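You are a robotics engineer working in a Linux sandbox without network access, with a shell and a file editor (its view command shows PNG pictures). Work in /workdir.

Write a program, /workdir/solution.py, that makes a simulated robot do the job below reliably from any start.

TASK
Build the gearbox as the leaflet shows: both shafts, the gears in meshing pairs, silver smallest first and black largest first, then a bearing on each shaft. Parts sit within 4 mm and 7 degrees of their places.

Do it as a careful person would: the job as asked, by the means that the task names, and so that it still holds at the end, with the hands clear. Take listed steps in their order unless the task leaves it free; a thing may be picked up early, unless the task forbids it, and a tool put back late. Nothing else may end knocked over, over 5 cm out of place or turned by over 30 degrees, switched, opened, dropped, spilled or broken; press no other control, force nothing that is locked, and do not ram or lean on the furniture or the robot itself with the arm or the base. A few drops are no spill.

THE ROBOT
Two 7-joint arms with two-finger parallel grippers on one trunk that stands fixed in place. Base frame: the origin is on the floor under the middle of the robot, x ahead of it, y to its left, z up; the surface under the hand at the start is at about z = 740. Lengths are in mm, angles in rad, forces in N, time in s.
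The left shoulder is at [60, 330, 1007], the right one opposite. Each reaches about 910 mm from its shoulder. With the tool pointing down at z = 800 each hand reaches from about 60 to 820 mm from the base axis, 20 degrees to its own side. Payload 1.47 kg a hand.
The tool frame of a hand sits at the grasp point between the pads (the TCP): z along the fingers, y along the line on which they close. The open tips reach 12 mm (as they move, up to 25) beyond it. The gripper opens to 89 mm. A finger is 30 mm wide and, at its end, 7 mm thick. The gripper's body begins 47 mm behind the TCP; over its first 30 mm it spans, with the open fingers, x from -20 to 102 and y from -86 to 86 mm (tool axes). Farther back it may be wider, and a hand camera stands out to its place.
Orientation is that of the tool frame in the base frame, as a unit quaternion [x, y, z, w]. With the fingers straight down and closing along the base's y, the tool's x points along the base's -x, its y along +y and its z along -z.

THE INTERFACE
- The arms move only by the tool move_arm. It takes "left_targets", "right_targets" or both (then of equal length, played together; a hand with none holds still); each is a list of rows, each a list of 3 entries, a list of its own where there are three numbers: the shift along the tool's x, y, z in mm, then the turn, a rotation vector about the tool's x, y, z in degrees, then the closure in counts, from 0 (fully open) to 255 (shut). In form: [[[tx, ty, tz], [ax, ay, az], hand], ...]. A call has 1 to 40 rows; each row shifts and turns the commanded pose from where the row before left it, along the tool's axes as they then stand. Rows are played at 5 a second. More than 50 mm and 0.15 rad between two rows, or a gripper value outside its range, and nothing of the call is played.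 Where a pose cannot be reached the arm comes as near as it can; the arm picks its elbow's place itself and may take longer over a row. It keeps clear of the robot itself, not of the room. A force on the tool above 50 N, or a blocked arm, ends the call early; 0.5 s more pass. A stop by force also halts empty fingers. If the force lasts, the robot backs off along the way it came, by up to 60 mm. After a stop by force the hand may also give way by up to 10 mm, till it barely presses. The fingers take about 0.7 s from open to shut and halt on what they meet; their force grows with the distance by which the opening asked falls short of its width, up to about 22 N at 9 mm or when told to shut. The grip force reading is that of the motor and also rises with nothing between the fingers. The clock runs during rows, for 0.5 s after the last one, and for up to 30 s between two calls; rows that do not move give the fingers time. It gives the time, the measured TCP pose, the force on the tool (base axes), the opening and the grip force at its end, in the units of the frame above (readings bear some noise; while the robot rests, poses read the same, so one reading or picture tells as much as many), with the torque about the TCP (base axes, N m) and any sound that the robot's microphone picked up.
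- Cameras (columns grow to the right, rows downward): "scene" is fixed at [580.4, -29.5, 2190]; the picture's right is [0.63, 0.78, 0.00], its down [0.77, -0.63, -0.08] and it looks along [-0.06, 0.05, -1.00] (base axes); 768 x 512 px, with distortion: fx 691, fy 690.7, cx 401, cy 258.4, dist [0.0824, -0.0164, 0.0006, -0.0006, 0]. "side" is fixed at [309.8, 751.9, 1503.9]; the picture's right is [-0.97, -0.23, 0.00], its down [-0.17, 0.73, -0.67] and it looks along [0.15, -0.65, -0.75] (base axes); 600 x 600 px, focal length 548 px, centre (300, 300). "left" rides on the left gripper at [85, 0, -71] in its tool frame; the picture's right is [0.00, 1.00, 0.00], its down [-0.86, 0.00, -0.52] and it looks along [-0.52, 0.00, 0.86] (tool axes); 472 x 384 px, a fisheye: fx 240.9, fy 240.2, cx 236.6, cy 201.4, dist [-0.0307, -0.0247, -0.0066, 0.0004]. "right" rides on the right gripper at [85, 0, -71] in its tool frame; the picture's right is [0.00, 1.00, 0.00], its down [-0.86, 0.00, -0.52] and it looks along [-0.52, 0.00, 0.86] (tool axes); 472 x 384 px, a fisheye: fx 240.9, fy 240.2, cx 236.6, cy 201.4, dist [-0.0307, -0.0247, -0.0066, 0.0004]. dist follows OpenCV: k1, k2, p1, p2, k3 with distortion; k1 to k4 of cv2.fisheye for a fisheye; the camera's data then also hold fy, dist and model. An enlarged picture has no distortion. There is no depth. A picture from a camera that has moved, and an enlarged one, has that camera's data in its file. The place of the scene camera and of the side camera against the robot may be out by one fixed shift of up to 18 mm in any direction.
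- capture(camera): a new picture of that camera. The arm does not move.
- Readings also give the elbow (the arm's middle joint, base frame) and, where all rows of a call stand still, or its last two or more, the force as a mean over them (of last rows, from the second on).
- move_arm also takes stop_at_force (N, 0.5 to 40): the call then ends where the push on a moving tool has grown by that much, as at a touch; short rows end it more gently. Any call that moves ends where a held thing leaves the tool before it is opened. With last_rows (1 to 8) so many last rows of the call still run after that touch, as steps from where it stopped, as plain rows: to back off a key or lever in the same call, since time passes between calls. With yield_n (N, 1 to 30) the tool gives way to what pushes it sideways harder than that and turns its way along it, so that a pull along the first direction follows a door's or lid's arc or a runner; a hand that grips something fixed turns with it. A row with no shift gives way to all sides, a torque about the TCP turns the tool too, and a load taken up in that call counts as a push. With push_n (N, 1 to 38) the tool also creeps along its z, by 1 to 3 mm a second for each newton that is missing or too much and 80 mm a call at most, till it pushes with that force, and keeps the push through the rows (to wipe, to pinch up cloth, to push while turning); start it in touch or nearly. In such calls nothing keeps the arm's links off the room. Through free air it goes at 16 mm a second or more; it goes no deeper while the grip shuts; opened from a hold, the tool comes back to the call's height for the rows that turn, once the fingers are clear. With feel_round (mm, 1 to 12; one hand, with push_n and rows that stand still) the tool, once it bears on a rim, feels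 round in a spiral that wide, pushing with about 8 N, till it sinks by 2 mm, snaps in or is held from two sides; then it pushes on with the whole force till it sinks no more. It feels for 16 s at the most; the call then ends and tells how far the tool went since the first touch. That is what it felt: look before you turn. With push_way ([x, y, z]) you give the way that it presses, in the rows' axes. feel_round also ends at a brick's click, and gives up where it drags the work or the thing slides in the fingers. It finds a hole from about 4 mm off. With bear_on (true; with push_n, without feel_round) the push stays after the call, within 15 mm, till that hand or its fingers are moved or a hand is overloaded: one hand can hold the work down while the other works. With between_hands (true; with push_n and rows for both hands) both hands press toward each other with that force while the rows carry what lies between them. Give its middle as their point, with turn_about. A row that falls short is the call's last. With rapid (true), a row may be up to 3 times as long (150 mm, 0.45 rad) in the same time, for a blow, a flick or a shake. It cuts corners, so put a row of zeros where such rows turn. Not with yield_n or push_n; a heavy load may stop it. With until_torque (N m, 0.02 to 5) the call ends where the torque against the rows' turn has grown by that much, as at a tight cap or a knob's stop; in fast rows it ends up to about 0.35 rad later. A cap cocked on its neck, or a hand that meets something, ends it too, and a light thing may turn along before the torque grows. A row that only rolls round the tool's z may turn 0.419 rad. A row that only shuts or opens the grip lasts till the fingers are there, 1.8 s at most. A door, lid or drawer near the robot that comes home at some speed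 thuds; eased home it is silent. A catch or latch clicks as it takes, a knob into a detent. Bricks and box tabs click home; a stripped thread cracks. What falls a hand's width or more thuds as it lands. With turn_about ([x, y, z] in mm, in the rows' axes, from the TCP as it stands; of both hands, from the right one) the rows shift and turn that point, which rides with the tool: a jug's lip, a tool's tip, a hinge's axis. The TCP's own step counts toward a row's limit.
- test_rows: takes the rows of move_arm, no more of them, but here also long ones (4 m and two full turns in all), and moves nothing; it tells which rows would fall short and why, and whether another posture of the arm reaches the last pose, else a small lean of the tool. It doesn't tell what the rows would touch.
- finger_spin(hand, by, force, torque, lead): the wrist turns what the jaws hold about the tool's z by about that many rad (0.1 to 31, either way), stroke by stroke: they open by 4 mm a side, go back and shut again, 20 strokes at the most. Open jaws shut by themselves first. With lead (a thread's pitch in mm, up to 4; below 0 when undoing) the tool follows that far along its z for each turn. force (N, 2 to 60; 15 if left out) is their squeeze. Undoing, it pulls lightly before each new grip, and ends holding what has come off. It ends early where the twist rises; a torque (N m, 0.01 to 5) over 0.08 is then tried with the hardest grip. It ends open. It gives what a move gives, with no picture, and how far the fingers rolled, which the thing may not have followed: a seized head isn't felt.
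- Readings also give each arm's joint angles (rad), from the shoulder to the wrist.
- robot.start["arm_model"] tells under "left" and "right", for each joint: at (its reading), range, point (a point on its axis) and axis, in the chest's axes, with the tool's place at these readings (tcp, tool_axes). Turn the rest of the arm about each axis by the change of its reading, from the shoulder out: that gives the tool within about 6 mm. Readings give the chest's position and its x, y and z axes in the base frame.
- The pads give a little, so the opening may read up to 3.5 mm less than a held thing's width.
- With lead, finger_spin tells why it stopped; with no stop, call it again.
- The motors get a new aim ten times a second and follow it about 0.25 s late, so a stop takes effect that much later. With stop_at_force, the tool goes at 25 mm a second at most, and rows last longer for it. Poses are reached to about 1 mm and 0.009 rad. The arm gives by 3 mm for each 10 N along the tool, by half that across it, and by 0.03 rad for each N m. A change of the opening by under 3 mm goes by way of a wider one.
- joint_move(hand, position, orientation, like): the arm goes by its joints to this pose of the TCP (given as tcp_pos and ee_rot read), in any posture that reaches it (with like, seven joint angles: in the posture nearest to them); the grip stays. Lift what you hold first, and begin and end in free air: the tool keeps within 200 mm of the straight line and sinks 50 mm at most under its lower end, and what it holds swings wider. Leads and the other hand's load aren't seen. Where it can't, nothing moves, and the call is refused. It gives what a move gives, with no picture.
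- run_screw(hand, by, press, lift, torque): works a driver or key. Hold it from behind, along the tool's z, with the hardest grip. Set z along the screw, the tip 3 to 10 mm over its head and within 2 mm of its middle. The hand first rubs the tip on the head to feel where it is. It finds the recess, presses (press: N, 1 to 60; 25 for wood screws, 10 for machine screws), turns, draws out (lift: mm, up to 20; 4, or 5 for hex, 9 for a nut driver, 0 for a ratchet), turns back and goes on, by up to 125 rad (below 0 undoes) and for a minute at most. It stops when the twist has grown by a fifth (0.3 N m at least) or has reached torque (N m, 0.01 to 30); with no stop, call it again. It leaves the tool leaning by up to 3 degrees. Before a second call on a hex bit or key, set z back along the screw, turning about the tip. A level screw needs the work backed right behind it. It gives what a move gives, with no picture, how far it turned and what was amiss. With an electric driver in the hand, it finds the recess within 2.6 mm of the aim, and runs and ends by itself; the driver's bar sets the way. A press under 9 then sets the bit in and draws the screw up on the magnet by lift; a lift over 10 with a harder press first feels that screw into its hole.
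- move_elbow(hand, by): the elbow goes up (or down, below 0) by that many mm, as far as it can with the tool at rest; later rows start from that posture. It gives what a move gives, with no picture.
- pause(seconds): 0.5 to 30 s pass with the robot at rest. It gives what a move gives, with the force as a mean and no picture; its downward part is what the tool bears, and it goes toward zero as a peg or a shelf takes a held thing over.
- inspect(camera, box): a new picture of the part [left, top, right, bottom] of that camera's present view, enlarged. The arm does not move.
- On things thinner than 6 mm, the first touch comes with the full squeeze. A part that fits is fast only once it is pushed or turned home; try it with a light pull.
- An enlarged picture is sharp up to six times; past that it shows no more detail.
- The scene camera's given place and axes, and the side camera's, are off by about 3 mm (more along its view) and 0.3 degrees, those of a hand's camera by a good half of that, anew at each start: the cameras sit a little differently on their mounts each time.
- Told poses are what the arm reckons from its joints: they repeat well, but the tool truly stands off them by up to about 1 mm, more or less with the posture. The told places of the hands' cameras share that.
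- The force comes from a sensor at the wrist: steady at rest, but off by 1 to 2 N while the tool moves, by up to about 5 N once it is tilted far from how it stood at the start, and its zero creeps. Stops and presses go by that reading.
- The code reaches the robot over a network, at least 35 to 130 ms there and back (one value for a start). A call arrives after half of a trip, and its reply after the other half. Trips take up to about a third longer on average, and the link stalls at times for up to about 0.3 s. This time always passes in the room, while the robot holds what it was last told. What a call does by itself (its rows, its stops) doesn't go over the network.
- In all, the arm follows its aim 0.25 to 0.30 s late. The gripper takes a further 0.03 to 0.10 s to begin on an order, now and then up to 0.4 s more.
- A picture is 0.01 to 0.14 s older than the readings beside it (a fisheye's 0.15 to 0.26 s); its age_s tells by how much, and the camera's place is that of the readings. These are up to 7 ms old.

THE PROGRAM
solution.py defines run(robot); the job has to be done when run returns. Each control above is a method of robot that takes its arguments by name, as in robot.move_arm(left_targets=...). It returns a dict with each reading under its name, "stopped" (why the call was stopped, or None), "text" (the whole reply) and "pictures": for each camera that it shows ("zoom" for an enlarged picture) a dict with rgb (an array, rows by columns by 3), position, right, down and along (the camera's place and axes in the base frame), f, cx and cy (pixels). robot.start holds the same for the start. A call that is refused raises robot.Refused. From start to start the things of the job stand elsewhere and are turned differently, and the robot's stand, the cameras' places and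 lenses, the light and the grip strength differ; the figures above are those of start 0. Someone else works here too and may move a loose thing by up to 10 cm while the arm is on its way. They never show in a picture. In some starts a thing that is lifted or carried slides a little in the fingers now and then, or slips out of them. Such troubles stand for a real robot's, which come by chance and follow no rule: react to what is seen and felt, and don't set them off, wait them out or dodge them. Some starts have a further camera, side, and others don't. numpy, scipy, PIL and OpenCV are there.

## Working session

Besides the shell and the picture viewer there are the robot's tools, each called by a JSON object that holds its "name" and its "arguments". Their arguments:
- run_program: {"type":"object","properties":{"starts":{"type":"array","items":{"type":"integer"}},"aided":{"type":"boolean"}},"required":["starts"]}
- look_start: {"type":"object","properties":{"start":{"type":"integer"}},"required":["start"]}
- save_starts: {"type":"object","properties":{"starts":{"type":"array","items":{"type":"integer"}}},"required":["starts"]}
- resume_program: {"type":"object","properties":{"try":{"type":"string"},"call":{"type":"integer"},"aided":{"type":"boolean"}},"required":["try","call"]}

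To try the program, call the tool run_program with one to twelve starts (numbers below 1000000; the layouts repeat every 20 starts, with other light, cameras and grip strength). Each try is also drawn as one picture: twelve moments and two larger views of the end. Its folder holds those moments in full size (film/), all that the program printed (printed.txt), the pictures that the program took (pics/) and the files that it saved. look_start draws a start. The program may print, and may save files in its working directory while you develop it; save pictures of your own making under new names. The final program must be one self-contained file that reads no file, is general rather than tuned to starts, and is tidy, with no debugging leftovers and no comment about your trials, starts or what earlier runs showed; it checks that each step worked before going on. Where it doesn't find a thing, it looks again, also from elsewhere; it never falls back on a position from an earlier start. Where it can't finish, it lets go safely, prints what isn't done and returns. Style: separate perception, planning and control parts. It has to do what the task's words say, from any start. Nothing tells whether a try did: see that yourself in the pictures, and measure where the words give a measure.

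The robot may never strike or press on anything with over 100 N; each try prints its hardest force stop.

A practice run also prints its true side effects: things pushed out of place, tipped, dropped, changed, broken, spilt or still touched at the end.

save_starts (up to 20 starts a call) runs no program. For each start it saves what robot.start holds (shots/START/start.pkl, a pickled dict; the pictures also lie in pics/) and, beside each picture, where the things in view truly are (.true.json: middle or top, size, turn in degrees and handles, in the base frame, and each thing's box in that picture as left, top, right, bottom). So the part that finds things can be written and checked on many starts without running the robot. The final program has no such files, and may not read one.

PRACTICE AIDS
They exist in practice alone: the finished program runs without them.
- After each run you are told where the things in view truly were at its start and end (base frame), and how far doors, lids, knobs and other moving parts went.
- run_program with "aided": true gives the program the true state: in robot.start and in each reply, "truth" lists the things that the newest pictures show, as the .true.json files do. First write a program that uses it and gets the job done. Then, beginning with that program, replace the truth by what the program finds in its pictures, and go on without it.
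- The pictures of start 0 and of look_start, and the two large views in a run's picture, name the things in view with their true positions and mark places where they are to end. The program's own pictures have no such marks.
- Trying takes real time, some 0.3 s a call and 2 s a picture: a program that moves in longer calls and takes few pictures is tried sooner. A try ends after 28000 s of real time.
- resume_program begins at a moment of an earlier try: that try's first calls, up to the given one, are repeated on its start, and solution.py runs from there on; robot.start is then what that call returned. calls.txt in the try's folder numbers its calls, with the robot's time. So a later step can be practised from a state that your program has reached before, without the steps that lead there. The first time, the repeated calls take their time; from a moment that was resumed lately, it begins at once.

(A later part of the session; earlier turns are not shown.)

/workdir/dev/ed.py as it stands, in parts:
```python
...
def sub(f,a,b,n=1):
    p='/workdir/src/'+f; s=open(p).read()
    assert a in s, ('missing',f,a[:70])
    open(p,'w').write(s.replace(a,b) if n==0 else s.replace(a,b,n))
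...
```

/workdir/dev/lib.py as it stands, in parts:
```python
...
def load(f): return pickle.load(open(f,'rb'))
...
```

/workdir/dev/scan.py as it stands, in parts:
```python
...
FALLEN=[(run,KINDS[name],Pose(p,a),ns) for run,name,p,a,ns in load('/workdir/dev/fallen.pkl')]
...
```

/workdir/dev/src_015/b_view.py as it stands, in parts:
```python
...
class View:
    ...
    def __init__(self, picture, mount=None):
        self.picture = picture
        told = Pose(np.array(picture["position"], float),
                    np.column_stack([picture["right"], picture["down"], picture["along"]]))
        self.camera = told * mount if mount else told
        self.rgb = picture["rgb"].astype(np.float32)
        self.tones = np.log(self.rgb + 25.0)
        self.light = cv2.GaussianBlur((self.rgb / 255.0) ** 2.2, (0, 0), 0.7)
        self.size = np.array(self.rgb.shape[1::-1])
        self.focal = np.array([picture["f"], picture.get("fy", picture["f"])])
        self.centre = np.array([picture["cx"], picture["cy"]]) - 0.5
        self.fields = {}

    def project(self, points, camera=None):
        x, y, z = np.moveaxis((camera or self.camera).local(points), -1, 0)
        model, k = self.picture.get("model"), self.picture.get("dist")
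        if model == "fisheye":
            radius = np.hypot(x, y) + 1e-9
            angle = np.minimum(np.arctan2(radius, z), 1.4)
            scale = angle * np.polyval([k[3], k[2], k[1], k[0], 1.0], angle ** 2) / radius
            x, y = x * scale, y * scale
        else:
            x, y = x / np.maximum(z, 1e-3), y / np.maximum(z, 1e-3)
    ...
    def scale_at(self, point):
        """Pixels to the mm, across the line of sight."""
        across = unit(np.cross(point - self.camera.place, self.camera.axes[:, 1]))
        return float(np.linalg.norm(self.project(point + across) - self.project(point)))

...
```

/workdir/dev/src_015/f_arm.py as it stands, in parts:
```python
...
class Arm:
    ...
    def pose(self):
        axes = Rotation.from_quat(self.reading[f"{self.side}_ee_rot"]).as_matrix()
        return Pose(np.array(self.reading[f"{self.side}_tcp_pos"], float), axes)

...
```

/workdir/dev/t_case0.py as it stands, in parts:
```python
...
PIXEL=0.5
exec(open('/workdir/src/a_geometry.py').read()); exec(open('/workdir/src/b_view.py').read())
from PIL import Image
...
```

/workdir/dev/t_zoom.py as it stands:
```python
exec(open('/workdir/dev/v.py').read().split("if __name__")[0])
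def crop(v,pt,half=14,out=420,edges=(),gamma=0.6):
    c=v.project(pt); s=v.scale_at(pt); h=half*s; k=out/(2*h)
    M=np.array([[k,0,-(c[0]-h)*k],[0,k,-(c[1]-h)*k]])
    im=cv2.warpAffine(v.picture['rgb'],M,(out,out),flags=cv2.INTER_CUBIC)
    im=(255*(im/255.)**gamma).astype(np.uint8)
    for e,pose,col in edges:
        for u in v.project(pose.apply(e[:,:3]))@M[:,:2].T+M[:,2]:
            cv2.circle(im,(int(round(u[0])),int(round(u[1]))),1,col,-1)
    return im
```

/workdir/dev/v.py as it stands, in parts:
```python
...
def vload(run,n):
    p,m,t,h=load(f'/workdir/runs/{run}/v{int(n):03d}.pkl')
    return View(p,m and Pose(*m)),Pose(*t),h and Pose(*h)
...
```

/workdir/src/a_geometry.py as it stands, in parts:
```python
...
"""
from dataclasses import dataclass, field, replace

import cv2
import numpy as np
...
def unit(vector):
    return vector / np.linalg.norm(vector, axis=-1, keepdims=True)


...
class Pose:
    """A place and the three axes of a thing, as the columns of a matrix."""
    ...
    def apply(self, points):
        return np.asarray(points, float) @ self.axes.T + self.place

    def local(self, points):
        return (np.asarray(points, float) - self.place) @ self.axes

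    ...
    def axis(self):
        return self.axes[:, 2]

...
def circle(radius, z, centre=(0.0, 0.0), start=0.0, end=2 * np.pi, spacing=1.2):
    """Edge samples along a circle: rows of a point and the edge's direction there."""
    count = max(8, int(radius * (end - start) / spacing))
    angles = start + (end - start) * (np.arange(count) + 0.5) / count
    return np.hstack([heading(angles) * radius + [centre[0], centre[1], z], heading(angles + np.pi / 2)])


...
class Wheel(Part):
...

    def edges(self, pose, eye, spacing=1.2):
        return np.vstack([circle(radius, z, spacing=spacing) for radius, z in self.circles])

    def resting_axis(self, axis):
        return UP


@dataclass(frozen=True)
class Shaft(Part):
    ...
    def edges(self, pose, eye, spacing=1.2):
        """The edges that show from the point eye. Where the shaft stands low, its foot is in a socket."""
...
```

```bash
cd /workdir; cat dev/build.sh dev/shim.py dev/hook.py dev/ed.py dev/lib.py dev/v.py dev/ctx.sh dev/fallen.py dev/scan.py; ls dev; ls; ls /tmp/*.py
```

```text
#!/bin/bash
cd /workdir
cat src/[a-z]_*.py > /tmp/clean.py
if [ "$1" = clean ]; then cp /tmp/clean.py solution.py; elif [ "$1" = drop ]; then cat /tmp/clean.py dev/shim.py dev/hook.py > solution.py; else cat /tmp/clean.py dev/shim.py > solution.py; fi
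python3 -c "import ast;ast.parse(open('/workdir/solution.py').read())" && wc -l solution.py


# ---- development log ----
import pickle as _pk, time as _tm
np.set_printoptions(precision=2, suppress=True, linewidth=200)
_log = open('log.txt', 'w')
_state = {'n': 0}
def _say(*a): print(*a, file=_log, flush=True)
def _fmt(x):
    if isinstance(x, Sighting): return '<%s %s tilt %.1f yaw %.1f sc %.2f>' % (x.kind.name if x.kind else None, x.pose.place, np.degrees(x.pose.tilt), np.degrees(x.pose.yaw), x.score)
    if isinstance(x, Pose): return '<%s tilt %.1f yaw %.1f>' % (x.place, np.degrees(x.tilt), np.degrees(x.yaw))
    if isinstance(x, (list, tuple)): return '[' + ', '.join(_fmt(y) for y in x) + ']'
    if isinstance(x, View): return 'view'
    return str(x)
def _wrap(owner, name, show):
    f = owner[name] if isinstance(owner, dict) else getattr(owner, name)
    def g(*a, **k):
        try: r = f(*a, **k)
        except Exception as e:
            _say('  !!', name, repr(e)); raise
        try:
            t = show(r, *a, **k)
            if t: _say(' ', name, t)
        except Exception as e: _say('log error', name, repr(e))
        return r
    if isinstance(owner, dict): owner[name] = g
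    else: setattr(owner, name, g)
def _armlog(r, a, poses, **k):
    d = a.reading; s = a.side; _state['n'] += 1
    return '%s t%.0f n%d %s err %s/%.1f j7 %.2f el %d F %s op %.1f %s' % (s[0], d['time'], len(poses), _fmt(poses[-1]), a.pose.place - poses[-1].place, np.degrees(np.linalg.norm(rotation_vector(a.pose.axes.T @ poses[-1].axes))), d[s + '_joint angles'][6], d[s + '_elbow'][2], np.round(d[s + '_ft_force']), a.opening, (d['stopped'] or '')[:130].replace('the force on the tool ', ''))
_wrap(Arm, 'play', _armlog)
_wrap(Arm, 'can_follow', lambda r, a, p: None if r else 'NO ' + _fmt(p[-1]))
_wrap(Arm, 'choose', lambda r, a, o, *x, **k: ('%d options, best %.1f, took %.1f' % (len(o), min(c for c, _ in o), [c for c, p in o if p is r][0])) if len(x) > 1 else None)
def _keep(r, a, *rest):
    _state['p'] = _state.get('p', 0) + 1
    pic = {k: v for k, v in r.picture.items()}
    _pk.dump((pic, a.mount and (a.mount.place, a.mount.axes), (a.pose.place, a.pose.axes), a.held and (a.held.place, a.held.axes)), open('v%03d.pkl' % _state['p'], 'wb'))
    return 'v%03d' % _state['p']
_wrap(Arm, 'look_at', _keep); _wrap(Arm, 'look_wide', _keep)
_wrap(Job, 'parts_on', lambda r, *a: _fmt(r))
_wrap(Job, 'fallen_parts', lambda r, j, v, k, p: '%s at %s %s' % (k.name, p, _fmt(sorted(r, key=lambda s: -s.score)[:3])))
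_wrap(globals(), 'find_changes', lambda r, *a: str([(np.round(p[:2]).tolist(), round(s, 2)) for p, s in r]))
_wrap(Job, 'survey', lambda r, j: 'case %s leaflet %s shift %s' % (_fmt(j.bench.case), _fmt(j.bench.leaflet), j.scene_shift))
_wrap(Job, 'calibrate_camera', lambda r, j: _fmt(j.arm.mount) + _fmt(j.bench.case))
_wrap(Job, 'examine', lambda r, j, l, k: None if r else 'nothing at ' + _fmt(l))
_wrap(Job, 'find', lambda r, *a: _fmt(r[0]))
_wrap(Job, 'approach', lambda r, *a: _fmt(r))
_wrap(Job, 'find_case_again', lambda r, j: _fmt(j.bench.case))
_wrap(Job, 'measure_held', lambda r, j: _fmt(j.arm.held))
_wrap(Job, 'pick', lambda r, j, *a: _fmt(j.arm.held))
_wrap(Job, 'push_home', lambda r, *a: None if r else 'MISS')
_wrap(Job, 'set_down', lambda r, *a: 'done')
_wrap(Job, 'check', lambda r, j, s: 'FAILED' if s not in j.bench.built else 'OK %s %s off %s cpu %.0f' % (s, _fmt(j.bench.built[s]), j.bench.built[s].place - s.place_in(j.bench.case), _tm.process_time()))
for _n in ('see_held', 'see_fitted'): _wrap(globals(), _n, lambda r, *a: _fmt(r))


# ---- practice drops ----
import random as _rnd
_play = Arm.play
_plan = {'at': None}
DROP = dict(shaft=0.6, wheel=0.35)
def _truth(r, a, *x):
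    return None
_pick = Job.pick
def _pick2(j, part, view):
    p = DROP['shaft' if isinstance(part.kind, Shaft) else 'wheel']
    _plan['at'] = _rnd.choice(['lift'] + ['travel'] * 6 + ['descent']) if _rnd.random() < p else None
    return _pick(j, part, view)
Job.pick = _pick2
def _play2(a, poses, **k):
    if a.load and _plan['at']:
        phase = 'descent' if k else 'lift' if len(poses) <= 1 + REST_ROWS and poses[-1].place[2] < 900 else 'travel'
        if phase == _plan['at']:
            _plan['at'] = None
            n = min(_rnd.randrange(max(1, len(poses) - (0 if k else REST_ROWS))), 36)
            part = (poses + [poses[-1]] * 3)[:n + 3]
            rows = a.rows_through(part)
            for row in rows[a.side + '_targets'][n:]: row[2] = int((89.6 - a.opening - 14) / 0.353)
            name = a.load.name
            a.reading = a.robot.move_arm(**rows); a.aim = part[-1]
            if a.reading['stopped']: a.anchor()
            _say('  DROP', name, phase, 'row', n, 'of', len(poses), _fmt(part[n + 1]))
            return _play(a, [a.aim])
    return _play(a, poses, **k)
Arm.play = _play2
_init = Job.__init__
def _init2(j, robot):
    _init(j, robot)
    for name in ('inspect',):
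        f = getattr(robot, name)
        def g(f=f, **k):
            r = f(**k); _state['truth'] = r.get('truth'); return r
        setattr(robot, name, g)
Job.__init__ = _init2
def _show(kind):
    return [(t['centre'], t.get('tilt'), t.get('yaw')) for t in _state.get('truth') or [] if t['name'] == kind.name]
_wrap(Job, 'examine', lambda r, j, l, k: 'TRUTH %s' % _show(k))
import re
def sub(f,a,b,n=1):
    p='/workdir/src/'+f; s=open(p).read()
    assert a in s, ('missing',f,a[:70])
    open(p,'w').write(s.replace(a,b) if n==0 else s.replace(a,b,n))
def block(f,start,end,new):
    p='/workdir/src/'+f; s=open(p).read()
    a=s.index(start); b=s.index(end,a+1) if end else len(s)
    open(p,'w').write(s[:a]+new+s[b:])
import sys,pickle,glob,time,os,json
PIXEL=float(os.environ.get('PIXEL',0.5))
for _f in sorted(glob.glob('/workdir/src/[a-z]_*.py')): exec(compile(open(_f).read(),_f,'exec'))
from PIL import Image
np.set_printoptions(precision=2,suppress=True,linewidth=200)
def load(f): return pickle.load(open(f,'rb'))
def draw(view,edges,pose,scale=1,col=(0,255,0),im=None):
    if im is None: im=cv2.resize(view.picture['rgb'],None,fx=scale,fy=scale,interpolation=cv2.INTER_CUBIC)
    for u in (view.project(pose.apply(edges[:,:3]))+0.5)*scale-0.5:
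        x,y=int(round(u[0])),int(round(u[1]))
        if 0<=x<im.shape[1] and 0<=y<im.shape[0]: im[y,x]=col
    return im
def sheet(ims,cols,f='/tmp/m.png'):
    h=max(i.shape[0] for i in ims); w=max(i.shape[1] for i in ims)
    ims=[np.pad(i,((0,h-i.shape[0]),(0,w-i.shape[1]),(0,0))) for i in ims]
    while len(ims)%cols: ims.append(ims[0]*0)
    Image.fromarray(np.vstack([np.hstack(ims[i:i+cols]) for i in range(0,len(ims),cols)])).save(f)
def rect(view,pose,xs,ys,z):
    P=np.stack(np.broadcast_arrays(xs[None,:],ys[:,None],z),-1).astype(float)
    return sample(view.rgb,view.project(pose.apply(P)))
CAL=load('/workdir/dev/cal.pkl')
def hview(s,name):
    p=load(f'/workdir/runs/009_start{s}/{name}.pkl')
    d=[np.linalg.norm(np.array(p['position'])-p['last'][h+'_tcp_pos']) for h in('left','right')]
    h=('left','right')[int(np.argmin(d))]
    return View(p,Pose(*CAL[s,h]))
def hovers(word):
    for s in (2,6,8,11,14,19):
        for i,t in enumerate(load(f'/workdir/runs/009_start{s}/truth.pkl')):
            if word in t['name'] and 'board' not in t['name'] and 'leaflet' not in t['name'] and os.path.exists(f'/workdir/runs/009_start{s}/p{i}_hover.pkl'): yield s,i,t
def sviews(s):
    run=f'/workdir/runs/009_start{s}/'; T=load(run+'truth.pkl')
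    sv=View(load(run+'scene.pkl')); tiles=[View(load(f)) for f in sorted(glob.glob(run+'tile*.pkl'))]
    case=find_case([sv]+tiles,(200,-400),(750,400),(0,1))
    shift=np.array(T[0]['centre'])-case.apply([-22.3,0,-8])
    return [View(v.picture,Pose(v.camera.axes.T@shift)) for v in [sv]+tiles],T
def pload(f):
    j=json.load(open(f[:-4]+'.json')); j['rgb']=np.array(Image.open(f).convert('RGB')); return j
exec(open('/workdir/dev/lib.py').read())
def vload(run,n):
    p,m,t,h=load(f'/workdir/runs/{run}/v{int(n):03d}.pkl')
    return View(p,m and Pose(*m)),Pose(*t),h and Pose(*h)
if __name__=='__main__' and len(sys.argv)>2:
    ims=[vload(sys.argv[1],n)[0].picture['rgb'].copy() for n in sys.argv[2:]]
    for im,n in zip(ims,sys.argv[2:]): cv2.putText(im,n,(5,20),0,0.6,(255,255,0),2)
    S=float(os.environ.get('S',0.75))
    sheet([cv2.resize(i,None,fx=S,fy=S,interpolation=cv2.INTER_AREA) for i in ims],min(len(ims),int(os.environ.get('C',5))))
#!/bin/bash
# ctx.sh run pattern before after
grep -n -B${3:-8} -A${4:-8} -- "$2" /workdir/runs/$1/log.txt | cut -c1-${W:-200}
exec(open('/workdir/dev/v.py').read())
import re
KINDS={s.kind.name:s.kind for s in STEPS}
CASES=[('015_start47','largest silver gear',(424,0,797),64),('014_start37','largest silver gear',(428,14,794),None),
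('014_start35','main shaft',(537,63,749),None),('014_start36','lay shaft',(473,30,825),None),('014_start38','main shaft',(423,-171,797),None),
('015_start48','large silver gear',(453,-107,783),47)]
def first_view_after_last_slip(run):
    L=open(f'/workdir/runs/{run}/log.txt').read().split('\n')
    i=max(k for k,l in enumerate(L) if '!! play Lost' in l)
    for l in L[i:]:
        m=re.search(r' v(\d\d\d)',l)
        if m: return int(m[1])
def views_of(run,centre,first,margin=40):
    out=[]
    for f in sorted(glob.glob(f'/workdir/runs/{run}/v*.pkl')):
        n=int(f[-7:-4])
        if n<first: continue
        v=vload(run,n)[0]
        if v.picture.get('model')=='fisheye': continue
        if v.camera.local(centre)[2]>0 and v.inside(v.project(np.array(centre,float)),margin): out.append((n,v))
    return out
if __name__=='__main__':
  ims=[]
  for run,name,c,first in CASES:
    first=first or first_view_after_last_slip(run)
    vs=views_of(run,c,first); print(run,[n for n,_ in vs])
    for n,v in vs[:8]:
        u=v.project(np.array(c,float)); h=int(60*v.scale_at(np.array(c,float)))
        im=cv2.getRectSubPix(v.picture['rgb'],(2*h,2*h),tuple(map(float,u))); im=cv2.resize(im,(220,220),interpolation=cv2.INTER_AREA)
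        cv2.putText(im,f'{run[-2:]}:{n}',(3,15),0,0.5,(255,255,0),1); ims.append(im)
    while len(ims)%8: ims.append(ims[0]*0)
  sheet(ims,8)
exec(open('/workdir/dev/fallen.py').read().split("if __name__=='__main__':\n  ims")[0].replace("__name__=='__main__' and","False and"))
from scipy import fft
FALLEN=[(run,KINDS[name],Pose(p,a),ns) for run,name,p,a,ns in load('/workdir/dev/fallen.pkl')]
def flank(kind,pose,eye,spacing):
    eye=pose.local(eye); near=bearing_of(eye); side=np.hypot(eye[0],eye[1])/np.linalg.norm(eye)
    if side<0.5: return np.zeros((0,6))
    if not kind.teeth: return circle(15.62,-5.0*np.sign(eye[2]),start=near-1.4,end=near+1.4,spacing=spacing)
    arcs=np.vstack([circle(kind.teeth,z,start=near-1.1,end=near+1.1,spacing=spacing/side**2) for z in(-2.0,2.0)])
    arcs[:,3:]=UP
    return arcs
if __name__=='__main__':
  for run,kind,p,ns in FALLEN[:2]:
    for n in ns:
        v=vload(run,n)[0]; q=refine(sights_of(v,kind,p),p,[1,1,1,.03,.03,.03],(3,2,1.5))[0]
        ob=np.degrees(np.arccos(abs(unit(v.camera.place-p.place)@p.axis))); f=flank(kind,q,v.camera.place,1.2); e=kind.edges(q,v.camera.place)
        print(run,n,'obl %.0f px/mm %.1f'%(ob,v.scale_at(p.place)),'face',[round(match_edges(v,e,[q],b)[0][0],2) for b in(.2,.35,.5,.7)],'tread',len(f) and [round(match_edges(v,f,[q],b)[0][0],2) for b in(.2,.35,.5,.7)],len(f),len(e))
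base.py
build.sh
cal.pkl
collect.py
cover.py
cover2.py
ctx.sh
e1.py
e2.py
e3.py
e4.py
e5.py
e6.py
e7.py
ed.py
fallen.pkl
fallen.py
fallen_truth.py
hook.py
lib.py
mont.py
plot_bad.py
rests.py
rests2.pkl
rests3.pkl
scan.py
shim.py
slides.py
src_011
src_012
src_015
sum.py
t_cand.py
t_case0.py
t_case1.py
t_case2.py
t_held.py
t_id.py
t_prof.py
t_show.py
t_zoom.py
tools.py
truth.json
v.py
dev
pics
runs
shots
solution.py
src
start0
/tmp/clean.py
/tmp/e.py
/tmp/e1.py
/tmp/e2.py
/tmp/t.py
/tmp/t1.py
/tmp/t2.py
/tmp/t3.py
/tmp/t4.py
/tmp/t5.py
/tmp/t6.py
/tmp/t_mem.py
```

```bash
cd /workdir; cat /tmp/t5.py; cat dev/cover.py; cat dev/collect.py; free -m; df -h . | tail -1
```

```text
exec(open('/workdir/dev/lib.py').read())
b=Bench(case=Pose(np.array([450.,0,776]),yawed(1.5)),leaflet=Pose(np.array([650.,90,740])))
for kind,pose in ((SILVER_GEARS[0],Pose(np.array([400.,300,747]))),(BLACK_GEARS[3],Pose(np.array([400.,300,752]),turn([0.3,0,0]))),(SHAFTS[0],Pose(np.array([400.,300,771]))),(SHAFTS[1],Pose(np.array([400.,300,750]),turn([0,1.617,0]))),(BEARING,Pose(np.array([400.,300,756]),turn([0,1.5,0])))):
    t=time.time(); g=plan_grasps(Sighting(kind,pose,1),740,b.obstacles(),lambda p:0.0); g.sort(key=lambda x:x[0])
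    print(kind.name,len(g),'%.1fs'%(time.time()-t))
    for c,p in g[:3]:
        h=p.inverse()*pose; print('   %.1f'%c,p.place,'tilt %.0f'%np.degrees(p.tilt),'held',h.place,h.axis)
    step=[s for s in STEPS if s.kind is kind][0]
    b.built={s:Pose(np.zeros(3)) for s in STEPS[:STEPS.index(step)]}
    for c,p in g[:2]:
        h=between_pads(p.inverse()*pose)
        t=time.time(); f=sorted(plan_fits(step,h,b),key=lambda x:x[0]); print('  fits',len(f),[('%.1f'%c,p.place,round(np.degrees(p.tilt))) for c,p in f[:2]],'%.1fs'%(time.time()-t))
    t=time.time(); f=sorted(plan_set_downs(kind,h,np.array([430.,230,751]),b.obstacles()),key=lambda x:x[0]); print('  downs',len(f),[('%.1f'%c,p.place,round(np.degrees(p.tilt))) for c,p in f[:2]],'%.1fs'%(time.time()-t))
    b.built={}
exec(open('/workdir/dev/lib.py').read())
RESTS=[r for f in (2,3) for r in load(f'/workdir/dev/rests{f}.pkl') if np.isfinite(r[1]).all()]
CASE=Pose(np.array([0,0,SEAT_Z]))
def bench_for(n):
    b=Bench(case=CASE); b.built={s:Pose(s.place_in(CASE)) for s in STEPS[:n]}; return b
def inside(x): return x[2]>778 and min(np.hypot(x[0],x[1]),np.hypot(x[0]-40,x[1]))>5
if __name__=='__main__':
  tot={}; bad=[]; kinds=[]
  for n,x,ax in RESTS[int(sys.argv[2])::int(sys.argv[1])]:
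    x=x+[0,0,0.4]
    if not inside(x): continue
    b=bench_for(n); part=Sighting(STEPS[n].kind,Pose(x,ax),1)
    g=plan_grasps(part,floor_under(part,b.floors(x)),b.obstacles(),lambda p:0.0)
    tot.setdefault(n,[]).append(bool(g)); kinds.append(min(g,key=lambda x:x[0]) if g else None)
    if not g: bad.append((n,x,ax))
  for n in sorted(tot): print(STEPS[n],'%d of %d'%(sum(tot[n]),len(tot[n])),' failing tilts',sorted(int(np.degrees(Pose(x,ax).tilt)) for m,x,ax in bad if m==n))
  print('all',np.mean(sum(tot.values(),[])))
  pickle.dump(bad,open('/tmp/bad.pkl','wb'))
  ks=[k for k in kinds if k]; print('pinch',sum(k[1].width==10 for k in ks),'tight',sum(k[1].room<10 for k in ks),'direct',sum(k[0]<45 for k in ks),'of',len(ks))
exec(open('/workdir/dev/t_zoom.py').read())
import re
KINDS={s.kind.name:s.kind for s in STEPS}
def parse(s):
    m=re.match(r'<(.*?) ?\[(.*?)\] tilt (\S+) yaw ([-\d.]+)',s); return m[1],np.array([float(x) for x in m[2].split()]),float(m[3]),float(m[4])
def records(runs):
    """(run, what, view number, kind, place, tilt)"""
    for d in runs:
        L=open(f'/workdir/runs/{d}/log.txt').read().split('\n'); last=None; found=None
        for i,l in enumerate(L):
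            m=re.match(r'  look_at v(\d+)',l)
            if m: last=int(m[1])
            if l.startswith('  find <'): found=parse(l[7:]); yield d,'examine',last,KINDS[found[0]],found[1],found[2]
            if l.startswith('  pick <'): yield d,'approach',last,KINDS[found[0]],found[1],found[2]
            if l.startswith('  see_held <'): p=parse(l[11:]); yield d,'held',last,KINDS[p[0]],p[1],p[2]
            if l.startswith('  see_fitted <') and 'check OK' in L[i+1]: p=parse(l[13:]); yield d,'fitted',last,KINDS[p[0]],p[1],p[2]
RUNS=[f'011_start{s}' for s in range(1,11)]
               total        used        free      shared  buff/cache   available
Mem:            3984         245        3827          13          71        3739
Swap:              0           0           0
/dev/vda        252G  4.6G   77G   6% /
```

```bash
cd /workdir; python3 /tmp/t5.py; echo ---- old; sed 's#/workdir/src/#/workdir/dev/src_015/#' dev/lib.py > /tmp/lib15.py; sed 's#/workdir/dev/lib.py#/tmp/lib15.py#' /tmp/t5.py > /tmp/t5o.py; python3 /tmp/t5o.py
```

```text
smallest silver gear 4420 1.8s
   16.8 [400.   300.   767.03] tilt 0 held [ 0.    0.   20.03] [ 0.  0. -1.]
   16.8 [400.   300.   767.03] tilt 0 held [ 0.    0.   20.03] [ 0.  0. -1.]
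   16.8 [400.   300.   767.03] tilt 0 held [ 0.    0.   20.03] [ 0.  0. -1.]
  fits 18 [('8.7', array([450.,   0., 819.]), 0), ('8.8', array([450.,   0., 819.]), 0)] 0.0s
  fits 16 [('8.7', array([450.,   0., 819.]), 0), ('8.7', array([450.,   0., 819.]), 0)] 0.0s
  downs 162 [('0.8', array([430.  , 230.  , 767.03]), 0), ('0.8', array([430.  , 230.  , 767.03]), 0)] 0.0s
largest black gear 4340 3.1s
   19.1 [400.   293.19 767.24] tilt 17 held [ 2.    0.   16.57] [ 0.  0. -1.]
   19.1 [400.   297.01 768.42] tilt 17 held [-2.    0.   16.57] [ 0.  0. -1.]
   19.1 [400.   297.01 768.42] tilt 17 held [ 2.    0.   16.57] [-0.  0. -1.]
  fits 15 [('8.0', array([452.62,  37.91, 809.  ]), 0), ('8.0', array([453.08,  37.92, 809.  ]), 0)] 0.0s
  fits 15 [('8.0', array([453.04,  41.89, 809.  ]), 0), ('10.5', array([453.49,  41.79, 819.57]), 0)] 0.0s
  downs 162 [('0.8', array([428.  , 230.  , 763.57]), 0), ('0.8', array([428.12, 229.32, 763.57]), 0)] 0.0s
main shaft 936 0.1s
   16.8 [400.   300.   828.28] tilt 0 held [ 0.    0.   57.28] [ 0.  0. -1.]
   16.8 [400.   300.   828.28] tilt 0 held [ 0.    0.   57.28] [ 0.  0. -1.]
   16.8 [400.   300.   828.28] tilt 0 held [ 0.    0.   57.28] [ 0.  0. -1.]
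  fits 36 [('-2.2', array([450.  ,   0.  , 833.58]), 0), ('-2.2', array([450.  ,   0.  , 833.58]), 0)] 0.0s
  fits 36 [('-2.2', array([450.  ,   0.  , 833.58]), 0), ('-2.2', array([450.  ,   0.  , 833.58]), 0)] 0.0s
  downs 162 [('20.2', array([442.79, 240.74, 797.29]), 46), ('20.2', array([417.21, 219.26, 797.29]), 46)] 0.0s
lay shaft 630 1.5s
   52.7 [447.89 300.   769.92] tilt 46 held [19.22  0.   48.18] [-0.73 -0.   -0.68]
   54.9 [446.49 300.   771.35] tilt 46 held [17.22  0.   48.18] [-0.73 -0.   -0.68]
   55.6 [442.9  300.   770.64] tilt 46 held [15.22  0.   45.11] [-0.73 -0.   -0.68]
  fits 21 [('-0.4', array([454.39,  61.96, 823.22]), 47), ('-0.3', array([450.54,  61.9 , 823.22]), 47)] 0.0s
  fits 21 [('-0.4', array([454.49,  63.32, 821.76]), 47), ('-0.3', array([450.4 ,  63.25, 821.76]), 47)] 0.0s
  downs 162 [('5.8', array([447.59, 230.  , 771.53]), 46), ('5.8', array([446.53, 236.02, 771.53]), 46)] 0.0s
ball bearing 2298 1.3s
   61.8 [398.36 300.   779.16] tilt 4 held [ 0.   -0.   23.22] [ 0. -1. -0.]
   61.8 [398.36 300.   779.16] tilt 4 held [ 0.    0.   23.22] [ 0.  1. -0.]
   62.4 [398.36 302.   779.16] tilt 4 held [ 2.   -0.   23.22] [ 0. -1. -0.]
  fits 0 [] 0.0s
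  fits 0 [] 0.0s
  downs 162 [('32.2', array([430.  , 230.  , 778.92]), 0), ('32.2', array([430.  , 230.  , 778.92]), 0)] 0.0s
---- old
smallest silver gear 338 0.1s
   0.4 [400.   300.   767.03] tilt 0 held [ 0.    0.   20.03] [ 0.  0. -1.]
   0.4 [400.   300.   767.03] tilt 0 held [ 0.    0.   20.03] [ 0.  0. -1.]
   0.4 [400.   300.   767.03] tilt 0 held [ 0.    0.   20.03] [ 0.  0. -1.]
  fits 16 [('9.0', array([450.,   0., 819.]), 0), ('9.0', array([450.,   0., 819.]), 0)] 0.1s
  fits 16 [('9.0', array([450.,   0., 819.]), 0), ('9.0', array([450.,   0., 819.]), 0)] 0.1s
  downs 162 [('0.4', array([430.  , 230.  , 767.03]), 0), ('0.4', array([430.  , 230.  , 767.03]), 0)] 0.2s
largest black gear 394 0.2s
   2.1 [400.   295.1  767.83] tilt 17 held [-0.    0.   16.57] [ 0.  0. -1.]
   2.1 [400.   295.1  767.83] tilt 17 held [ 0.    0.   16.57] [-0.  0. -1.]
   3.6 [400.   295.03 768.05] tilt 17 held [ 0.    0.   16.81] [-0.  0. -1.]
  fits 14 [('6.1', array([452.83,  39.9 , 809.  ]), 0), ('9.1', array([452.83,  39.9 , 809.  ]), 0)] 0.0s
  fits 14 [('6.2', array([452.83,  39.9 , 809.  ]), 0), ('7.7', array([452.83,  39.9 , 809.  ]), 0)] 0.0s
  downs 162 [('0.4', array([430.  , 230.  , 763.57]), 0), ('0.4', array([430.  , 230.  , 763.57]), 0)] 0.2s
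main shaft 1116 0.1s
   0.4 [400. 300. 827.] tilt 0 held [ 0.  0. 56.] [ 0.  0. -1.]
   0.4 [400. 300. 827.] tilt 0 held [ 0.  0. 56.] [ 0.  0. -1.]
   0.4 [400. 300. 827.] tilt 0 held [ 0.  0. 56.] [ 0.  0. -1.]
  fits 36 [('-2.6', array([450. ,   0. , 832.3]), 0), ('-2.6', array([450. ,   0. , 832.3]), 0)] 0.0s
  fits 36 [('-2.6', array([450. ,   0. , 832.3]), 0), ('-2.6', array([450. ,   0. , 832.3]), 0)] 0.0s
  downs 162 [('19.8', array([414.22, 230.  , 796.39]), 46), ('19.8', array([445.78, 230.  , 796.39]), 46)] 0.2s
lay shaft 48 0.0s
   39.4 [445.72 300.   769.9 ] tilt 46 held [17.72  0.   46.6 ] [-0.73 -0.   -0.68]
   46.5 [436.56 300.   770.87] tilt 28 held [-22.18   0.    35.78] [ 0.9   0.   -0.44]
   46.5 [436.56 300.   770.87] tilt 28 held [22.18  0.   35.78] [-0.9  -0.   -0.44]
  fits 19 [('-1.1', array([454.38,  61.83, 821.05]), 47), ('-1.0', array([450.55,  61.77, 821.05]), 47)] 0.1s
  fits 17 [('2.4', array([430.35,  41.49, 813.07]), 64), ('2.7', array([430.96,  45.37, 813.07]), 64)] 0.1s
  downs 162 [('3.4', array([424.6, 230. , 774.3]), 23), ('3.4', array([424.92, 228.15, 774.3 ]), 23)] 0.2s
ball bearing 98 0.0s
   49.4 [400.  300.  774.9] tilt 0 held [ 0.   0.  18.9] [ 1.    0.   -0.07]
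   49.4 [400.  300.  774.9] tilt 0 held [ 0.   0.  18.9] [-1.   -0.   -0.07]
   51.2 [404.31 300.   772.89] tilt 14 held [ 0.    0.   17.44] [ 0.95  0.   -0.32]
  fits 0 [] 0.1s
  fits 0 [] 0.1s
  downs 162 [('21.4', array([419.33, 230.  , 771.01]), 34), ('21.4', array([419.97, 226.35, 771.01]), 34)] 0.2s
```

```bash
cd /workdir; python3 - <<'E'
exec(open('dev/ed.py').read())
# geometry
sub('a_geometry.py','''    def edges(self, pose, eye, spacing=1.2):
        return np.vstack([circle(radius, z, spacing=spacing) for radius, z in self.circles])
''','''    def edges(self, pose, eye, spacing=1.2):
        side = np.sign(pose.local(eye)[2])
        return np.vstack([circle(radius, side * z, spacing=spacing) for radius, z in self.circles])

    def face_up(self, pose):
        """The same wheel in the same place, with its axis pointing upward."""
        return pose if pose.axis[2] >= 0.0 else Pose(pose.place, pose.axes * [1.0, -1.0, -1.0])
''')
sub('a_geometry.py','''from dataclasses import dataclass, field, replace
''','''from dataclasses import dataclass, field, replace
from functools import cached_property
''')
sub('b_view.py','''        self.rgb = picture["rgb"].astype(np.float32)
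        self.tones = np.log(self.rgb + 25.0)
        self.light = cv2.GaussianBlur((self.rgb / 255.0) ** 2.2, (0, 0), 0.7)
''','''        self.rgb = np.ascontiguousarray(picture["rgb"], np.uint8)
''')
sub('b_view.py','''        self.fields = {}

''','''        self.fields = {}

    @cached_property
    def tones(self):
        return np.log(self.rgb + np.float32(25.0))

    @cached_property
    def light(self):
        return cv2.GaussianBlur((self.rgb / np.float32(255.0)) ** 2.2, (0, 0), 0.7)

''')
E
python3 - <<'E'
exec(open('/workdir/dev/scan.py').read().split("def flank")[0])
for run,kind,p,ns in FALLEN:
    print(run,kind.name,p.place,p.axis)
    for n in ns:
        v=vload(run,n)[0]; ob=np.degrees(np.arccos(abs(unit(v.camera.place-p.place)@p.axis)))
        print('   ',n,'obl %.0f px/mm %.1f'%(ob,v.scale_at(p.place)),v.size,v.project(p.apply(kind.middle)),v.centre,v.camera.place,v.tones.dtype)
R=[r for f in (2,3) for r in load(f'/workdir/dev/rests{f}.pkl') if np.isfinite(r[1]).all() and r[1][2]>778 and min(np.hypot(*r[1][:2]),np.hypot(r[1][0]-40,r[1][1]))>5]
t=np.array([np.degrees(Pose(x,a).tilt) for n,x,a in R]); z=np.array([x[2] for n,x,a in R]); n=np.array([r[0] for r in R])
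for nm,m in(('gears',n<10),('bear',n>=10)): print(nm,m.sum(),np.histogram(t[m],np.arange(0,91,10))[0],np.percentile(z[m],[1,10,50,90,99]))
E
```

```text
015_start47 largest silver gear [423.22  -0.01 796.92] [ 0.27 -0.75  0.61]
    65 obl 44 px/mm 4.9 [472 472] [413.54 258.73] [235.6 285.1] [344.94 -87.98 991.6 ] float32
    66 obl 18 px/mm 3.3 [472 472] [156.05 376.43] [239.2 340.9] [ 461.08 -116.86  974.4 ] float32
    68 obl 29 px/mm 2.9 [472 472] [ 96.87 157.22] [170.6 280.1] [ 461.48 -116.96 1078.2 ] float32
    70 obl 29 px/mm 2.4 [472 472] [419.47 332.23] [479.2 431.9] [ 461.48 -116.96 1078.2 ] float32
    71 obl 67 px/mm 4.0 [472 472] [179.74 303.42] [249.  387.8] [478.92  62.2  974.93] float32
    80 obl 72 px/mm 4.1 [472 472] [233.59 252.85] [243.3 395.3] [377.24  48.65 973.34] float32
    94 obl 46 px/mm 3.8 [472 472] [204.75 354.31] [239.6 387.9] [519.56  -9.3  973.24] float32
    99 obl 24 px/mm 3.3 [472 472] [309.97 373.38] [237.6 340. ] [ 414.2  -120.94  973.6 ] float32
    101 obl 65 px/mm 4.0 [472 472] [187.85 132.57] [235.7 339.3] [435.54  45.23 973.9 ] float32
    103 obl 37 px/mm 3.5 [472 472] [102.85 313.2 ] [239.2 342.8] [519.73 -39.64 974.3 ] float32
    121 obl 54 px/mm 4.0 [472 472] [292.63 280.31] [237.5 385.1] [353.87 -32.5  972.44] float32
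    126 obl 18 px/mm 3.2 [472 472] [210.11 389.2 ] [235.7 342.7] [ 477.69 -111.46  974.5 ] float32
    128 obl 66 px/mm 4.0 [472 472] [271.02 127.78] [237.6 341.6] [393.23  33.87 973.8 ] float32
    130 obl 54 px/mm 3.8 [472 472] [ 99.18 208.44] [237.4 336.7] [495.6   20.67 973.8 ] float32
    164 obl 47 px/mm 3.0 [472 472] [154.28 129.  ] [416.7 337.3] [ 331.8   -83.76 1078.43] float32
014_start37 largest silver gear [427.74  14.17 793.58] [ 0.65 -0.06  0.76]
    85 obl 34 px/mm 5.1 [472 472] [ 49.78 149.3 ] [230.9 278.2] [485.81  91.24 991.24] float32
    86 obl 8 px/mm 3.2 [472 472] [252.61 373.32] [239.2 339.5] [546.73 -13.61 973.54] float32
    88 obl 18 px/mm 2.8 [472 472] [376.3  184.67] [361.7 306.1] [ 546.73  -12.81 1078.04] float32
    91 obl 50 px/mm 3.4 [472 472] [230.99 251.95] [240.8 329.7] [403.99 -65.04 974.44] float32
    100 obl 57 px/mm 2.8 [472 472] [413.67 123.66] [412.2 338.2] [ 342.31   15.78 1081.94] float32
    101 obl 57 px/mm 2.8 [472 472] [ 56.41 127.44] [ 54.9 339.3] [ 342.31   15.78 1081.94] float32
    102 obl 44 px/mm 3.4 [472 472] [232.57 253.66] [240.8 332.9] [426.34 -68.23 974.44] float32
    103 obl 44 px/mm 3.3 [472 472] [240.64 251.46] [233.9 338.6] [428.82 -71.1  986.74] float32
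    104 obl 44 px/mm 3.3 [472 472] [244.58 252.89] [240.9 337.2] [427.82 -71.6  985.54] float32
    105 obl 44 px/mm 3.3 [472 472] [237.22 246.47] [237.3 332.7] [427.75 -69.23 980.64] float32
014_start35 main shaft [517.31  90.54 749.81] [ 0.57 -0.82 -0.05]
    8 obl 86 px/mm 1.4 [472 472] [183.72 379.27] [234.2 311.9] [ 361.3   -60.88 1006.31] float32
    12 obl 76 px/mm 2.2 [472 472] [207.1  199.95] [483.8 480.6] [ 479.07  -61.   1079.51] float32
    13 obl 74 px/mm 2.2 [472 472] [233.84 160.1 ] [235.6 348.7] [567.97  32.4  973.61] float32
    14 obl 77 px/mm 2.2 [472 472] [318.07 266.1 ] [235.6 349.9] [478.87 -15.99 974.91] float32
    15 obl 52 px/mm 1.5 [472 472] [399.63 422.19] [378.  380.4] [593.42 -93.39 973.91] float32
    19 obl 75 px/mm 3.7 [472 472] [395.44  64.65] [233.9 406.2] [528.91  11.63 972.27] float32
    21 obl 58 px/mm 2.2 [472 472] [267.39 366.21] [239.  399.7] [608.16 -34.94 973.19] float32
    23 obl 61 px/mm 2.3 [472 472] [254.61 208.15] [170.6 280.1] [ 651.16  -61.74 1077.49] float32
    26 obl 79 px/mm 2.1 [472 472] [164.45 292.96] [237.1 350.6] [427.21  70.18 975.01] float32
    27 obl 69 px/mm 2.2 [472 472] [146.74 255.3 ] [232.6 346.1] [631.03  46.5  972.98] float32
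    44 obl 74 px/mm 1.3 [472 472] [285.75 428.86] [241.2 313.7] [ 380.53 -144.63 1003.97] float32
    47 obl 88 px/mm 1.5 [472 472] [176.24 378.57] [362.8 251.2] [297.98 -88.97 988.59] float32
    51 obl 85 px/mm 1.4 [472 472] [286.33 384.86] [338.8 221.9] [ 310.45 -112.23  993.58] float32
    52 obl 89 px/mm 1.4 [472 472] [171.9  383.78] [360.4 251.1] [288.21 -93.08 993.41] float32
    54 obl 90 px/mm 1.4 [472 472] [161.89 380.29] [360.1 248.2] [282.41 -90.98 993.31] float32
014_start36 lay shaft [472.91  29.84 796.4 ] [-0. -0.  1.]
    16 obl 23 px/mm 4.6 [472 472] [222.65 166.71] [239.7 236.9] [469.87 -45.07 973.87] float32
    17 obl 22 px/mm 2.2 [472 472] [257.16 264.24] [235.6 315. ] [ 555.08   37.98 1000.97] float32
    18 obl 18 px/mm 2.8 [472 472] [421.04 178.82] [418.3 335.4] [ 471.63  122.58 1079.07] float32
    20 obl 18 px/mm 2.8 [472 472] [ 61.22 180.62] [ 58.4 337.5] [ 471.63  122.58 1079.07] float32
    22 obl 28 px/mm 2.7 [472 472] [212.04 354.64] [237.2 349.3] [505.06 117.26 975.91] float32
    23 obl 28 px/mm 2.9 [472 472] [ 75.85 324.98] [235.6 355.4] [392.12  80.06 975.51] float32
    24 obl 7 px/mm 2.6 [472 472] [205.52 102.17] [238.5 315.6] [ 450.42   40.96 1001.91] float32
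    25 obl 22 px/mm 2.2 [472 472] [238.12 262.46] [235.6 315.5] [ 389.32   28.56 1005.41] float32
    26 obl 28 px/mm 2.2 [472 472] [394.4  280.13] [237. 316.] [ 538.74  -60.68 1003.21] float32
    27 obl 33 px/mm 2.2 [472 472] [224.05 376.73] [ 83.5 360.1] [440.77 140.56 975.61] float32
    29 obl 10 px/mm 2.1 [472 472] [321.47 304.03] [281.3 441.2] [502.26  38.23 975.71] float32
014_start38 main shaft [ 444.93 -147.15  786.67] [-0.65 -0.7   0.29]
    7 obl 82 px/mm 3.5 [472 472] [132.91 298.56] [231.9 209. ] [451.89 -31.08 977.69] float32
    11 obl 65 px/mm 2.1 [472 472] [302.51 121.63] [235.6 314.7] [ 451.43 -199.89 1001.95] float32
    13 obl 75 px/mm 2.1 [472 472] [ 74.06 200.96] [235.6 313.3] [382.59 -87.17 992.45] float32
    15 obl 66 px/mm 2.0 [472 472] [106.23 208.98] [237.1 314.5] [ 357.01 -111.02 1001.25] float32
    17 obl 65 px/mm 2.2 [472 472] [108.71 209.61] [237.1 313. ] [ 362.6  -117.04  981.24] float32
    21 obl 67 px/mm 2.2 [472 472] [ 88.3  210.99] [238.3 314.9] [ 361.92 -108.92  981.25] float32
    24 obl 86 px/mm 4.4 [472 472] [361.63 352.59] [229.5 216.9] [443.98 -53.86 962.76] float32
    26 obl 84 px/mm 2.3 [472 472] [402.02 192.34] [235.6 313.3] [ 510.21 -159.8   983.55] float32
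    28 obl 78 px/mm 2.1 [472 472] [305.65 357.86] [234.2 313.8] [520.65 -73.04 976.85] float32
    30 obl 68 px/mm 1.8 [472 472] [ 93.43 401.54] [234.2 311.9] [552.42 -13.5  999.55] float32
    31 obl 81 px/mm 2.1 [472 472] [360.65 331.52] [237.1 313. ] [ 546.89 -108.77  984.45] float32
    33 obl 86 px/mm 2.0 [472 472] [259.   416.01] [155.  443.4] [471.03 -77.75 969.86] float32
    34 obl 65 px/mm 4.5 [472 472] [113.55 376.38] [229.5 216.9] [470.81   0.07 912.92] float32
    35 obl 86 px/mm 1.7 [472 472] [232.45 409.61] [146.7 426.7] [475.95 -76.93 971.75] float32
    37 obl 85 px/mm 1.7 [472 472] [234.79 408.5 ] [148.4 424.7] [476.55 -75.95 971.95] float32
    39 obl 86 px/mm 4.8 [472 472] [263.3  397.47] [ 13.9 449.3] [473.55 -76.25 970.15] float32
    40 obl 60 px/mm 4.1 [472 472] [248.67 340.17] [227.7 194.7] [523.06 -10.2  929.32] float32
    41 obl 53 px/mm 2.3 [472 472] [291.83  99.72] [377.7 284.3] [ 381.97 -191.69  989.15] float32
015_start48 large silver gear [ 451.73 -107.17  783.93] [-0.01 -0.    1.  ]
    56 obl 22 px/mm 2.7 [472 472] [256.67 163.08] [ 21.9 382.4] [ 350.7  -173.55 1079.73] float32
gears 276 [86 31 20 38 32 21 14  3 31] [782.94 782.95 795.54 804.98 843.31]
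bear 67 [19  0  3  2  7  5  9  2 20] [780.95 780.95 791.42 800.94 821.81]
```

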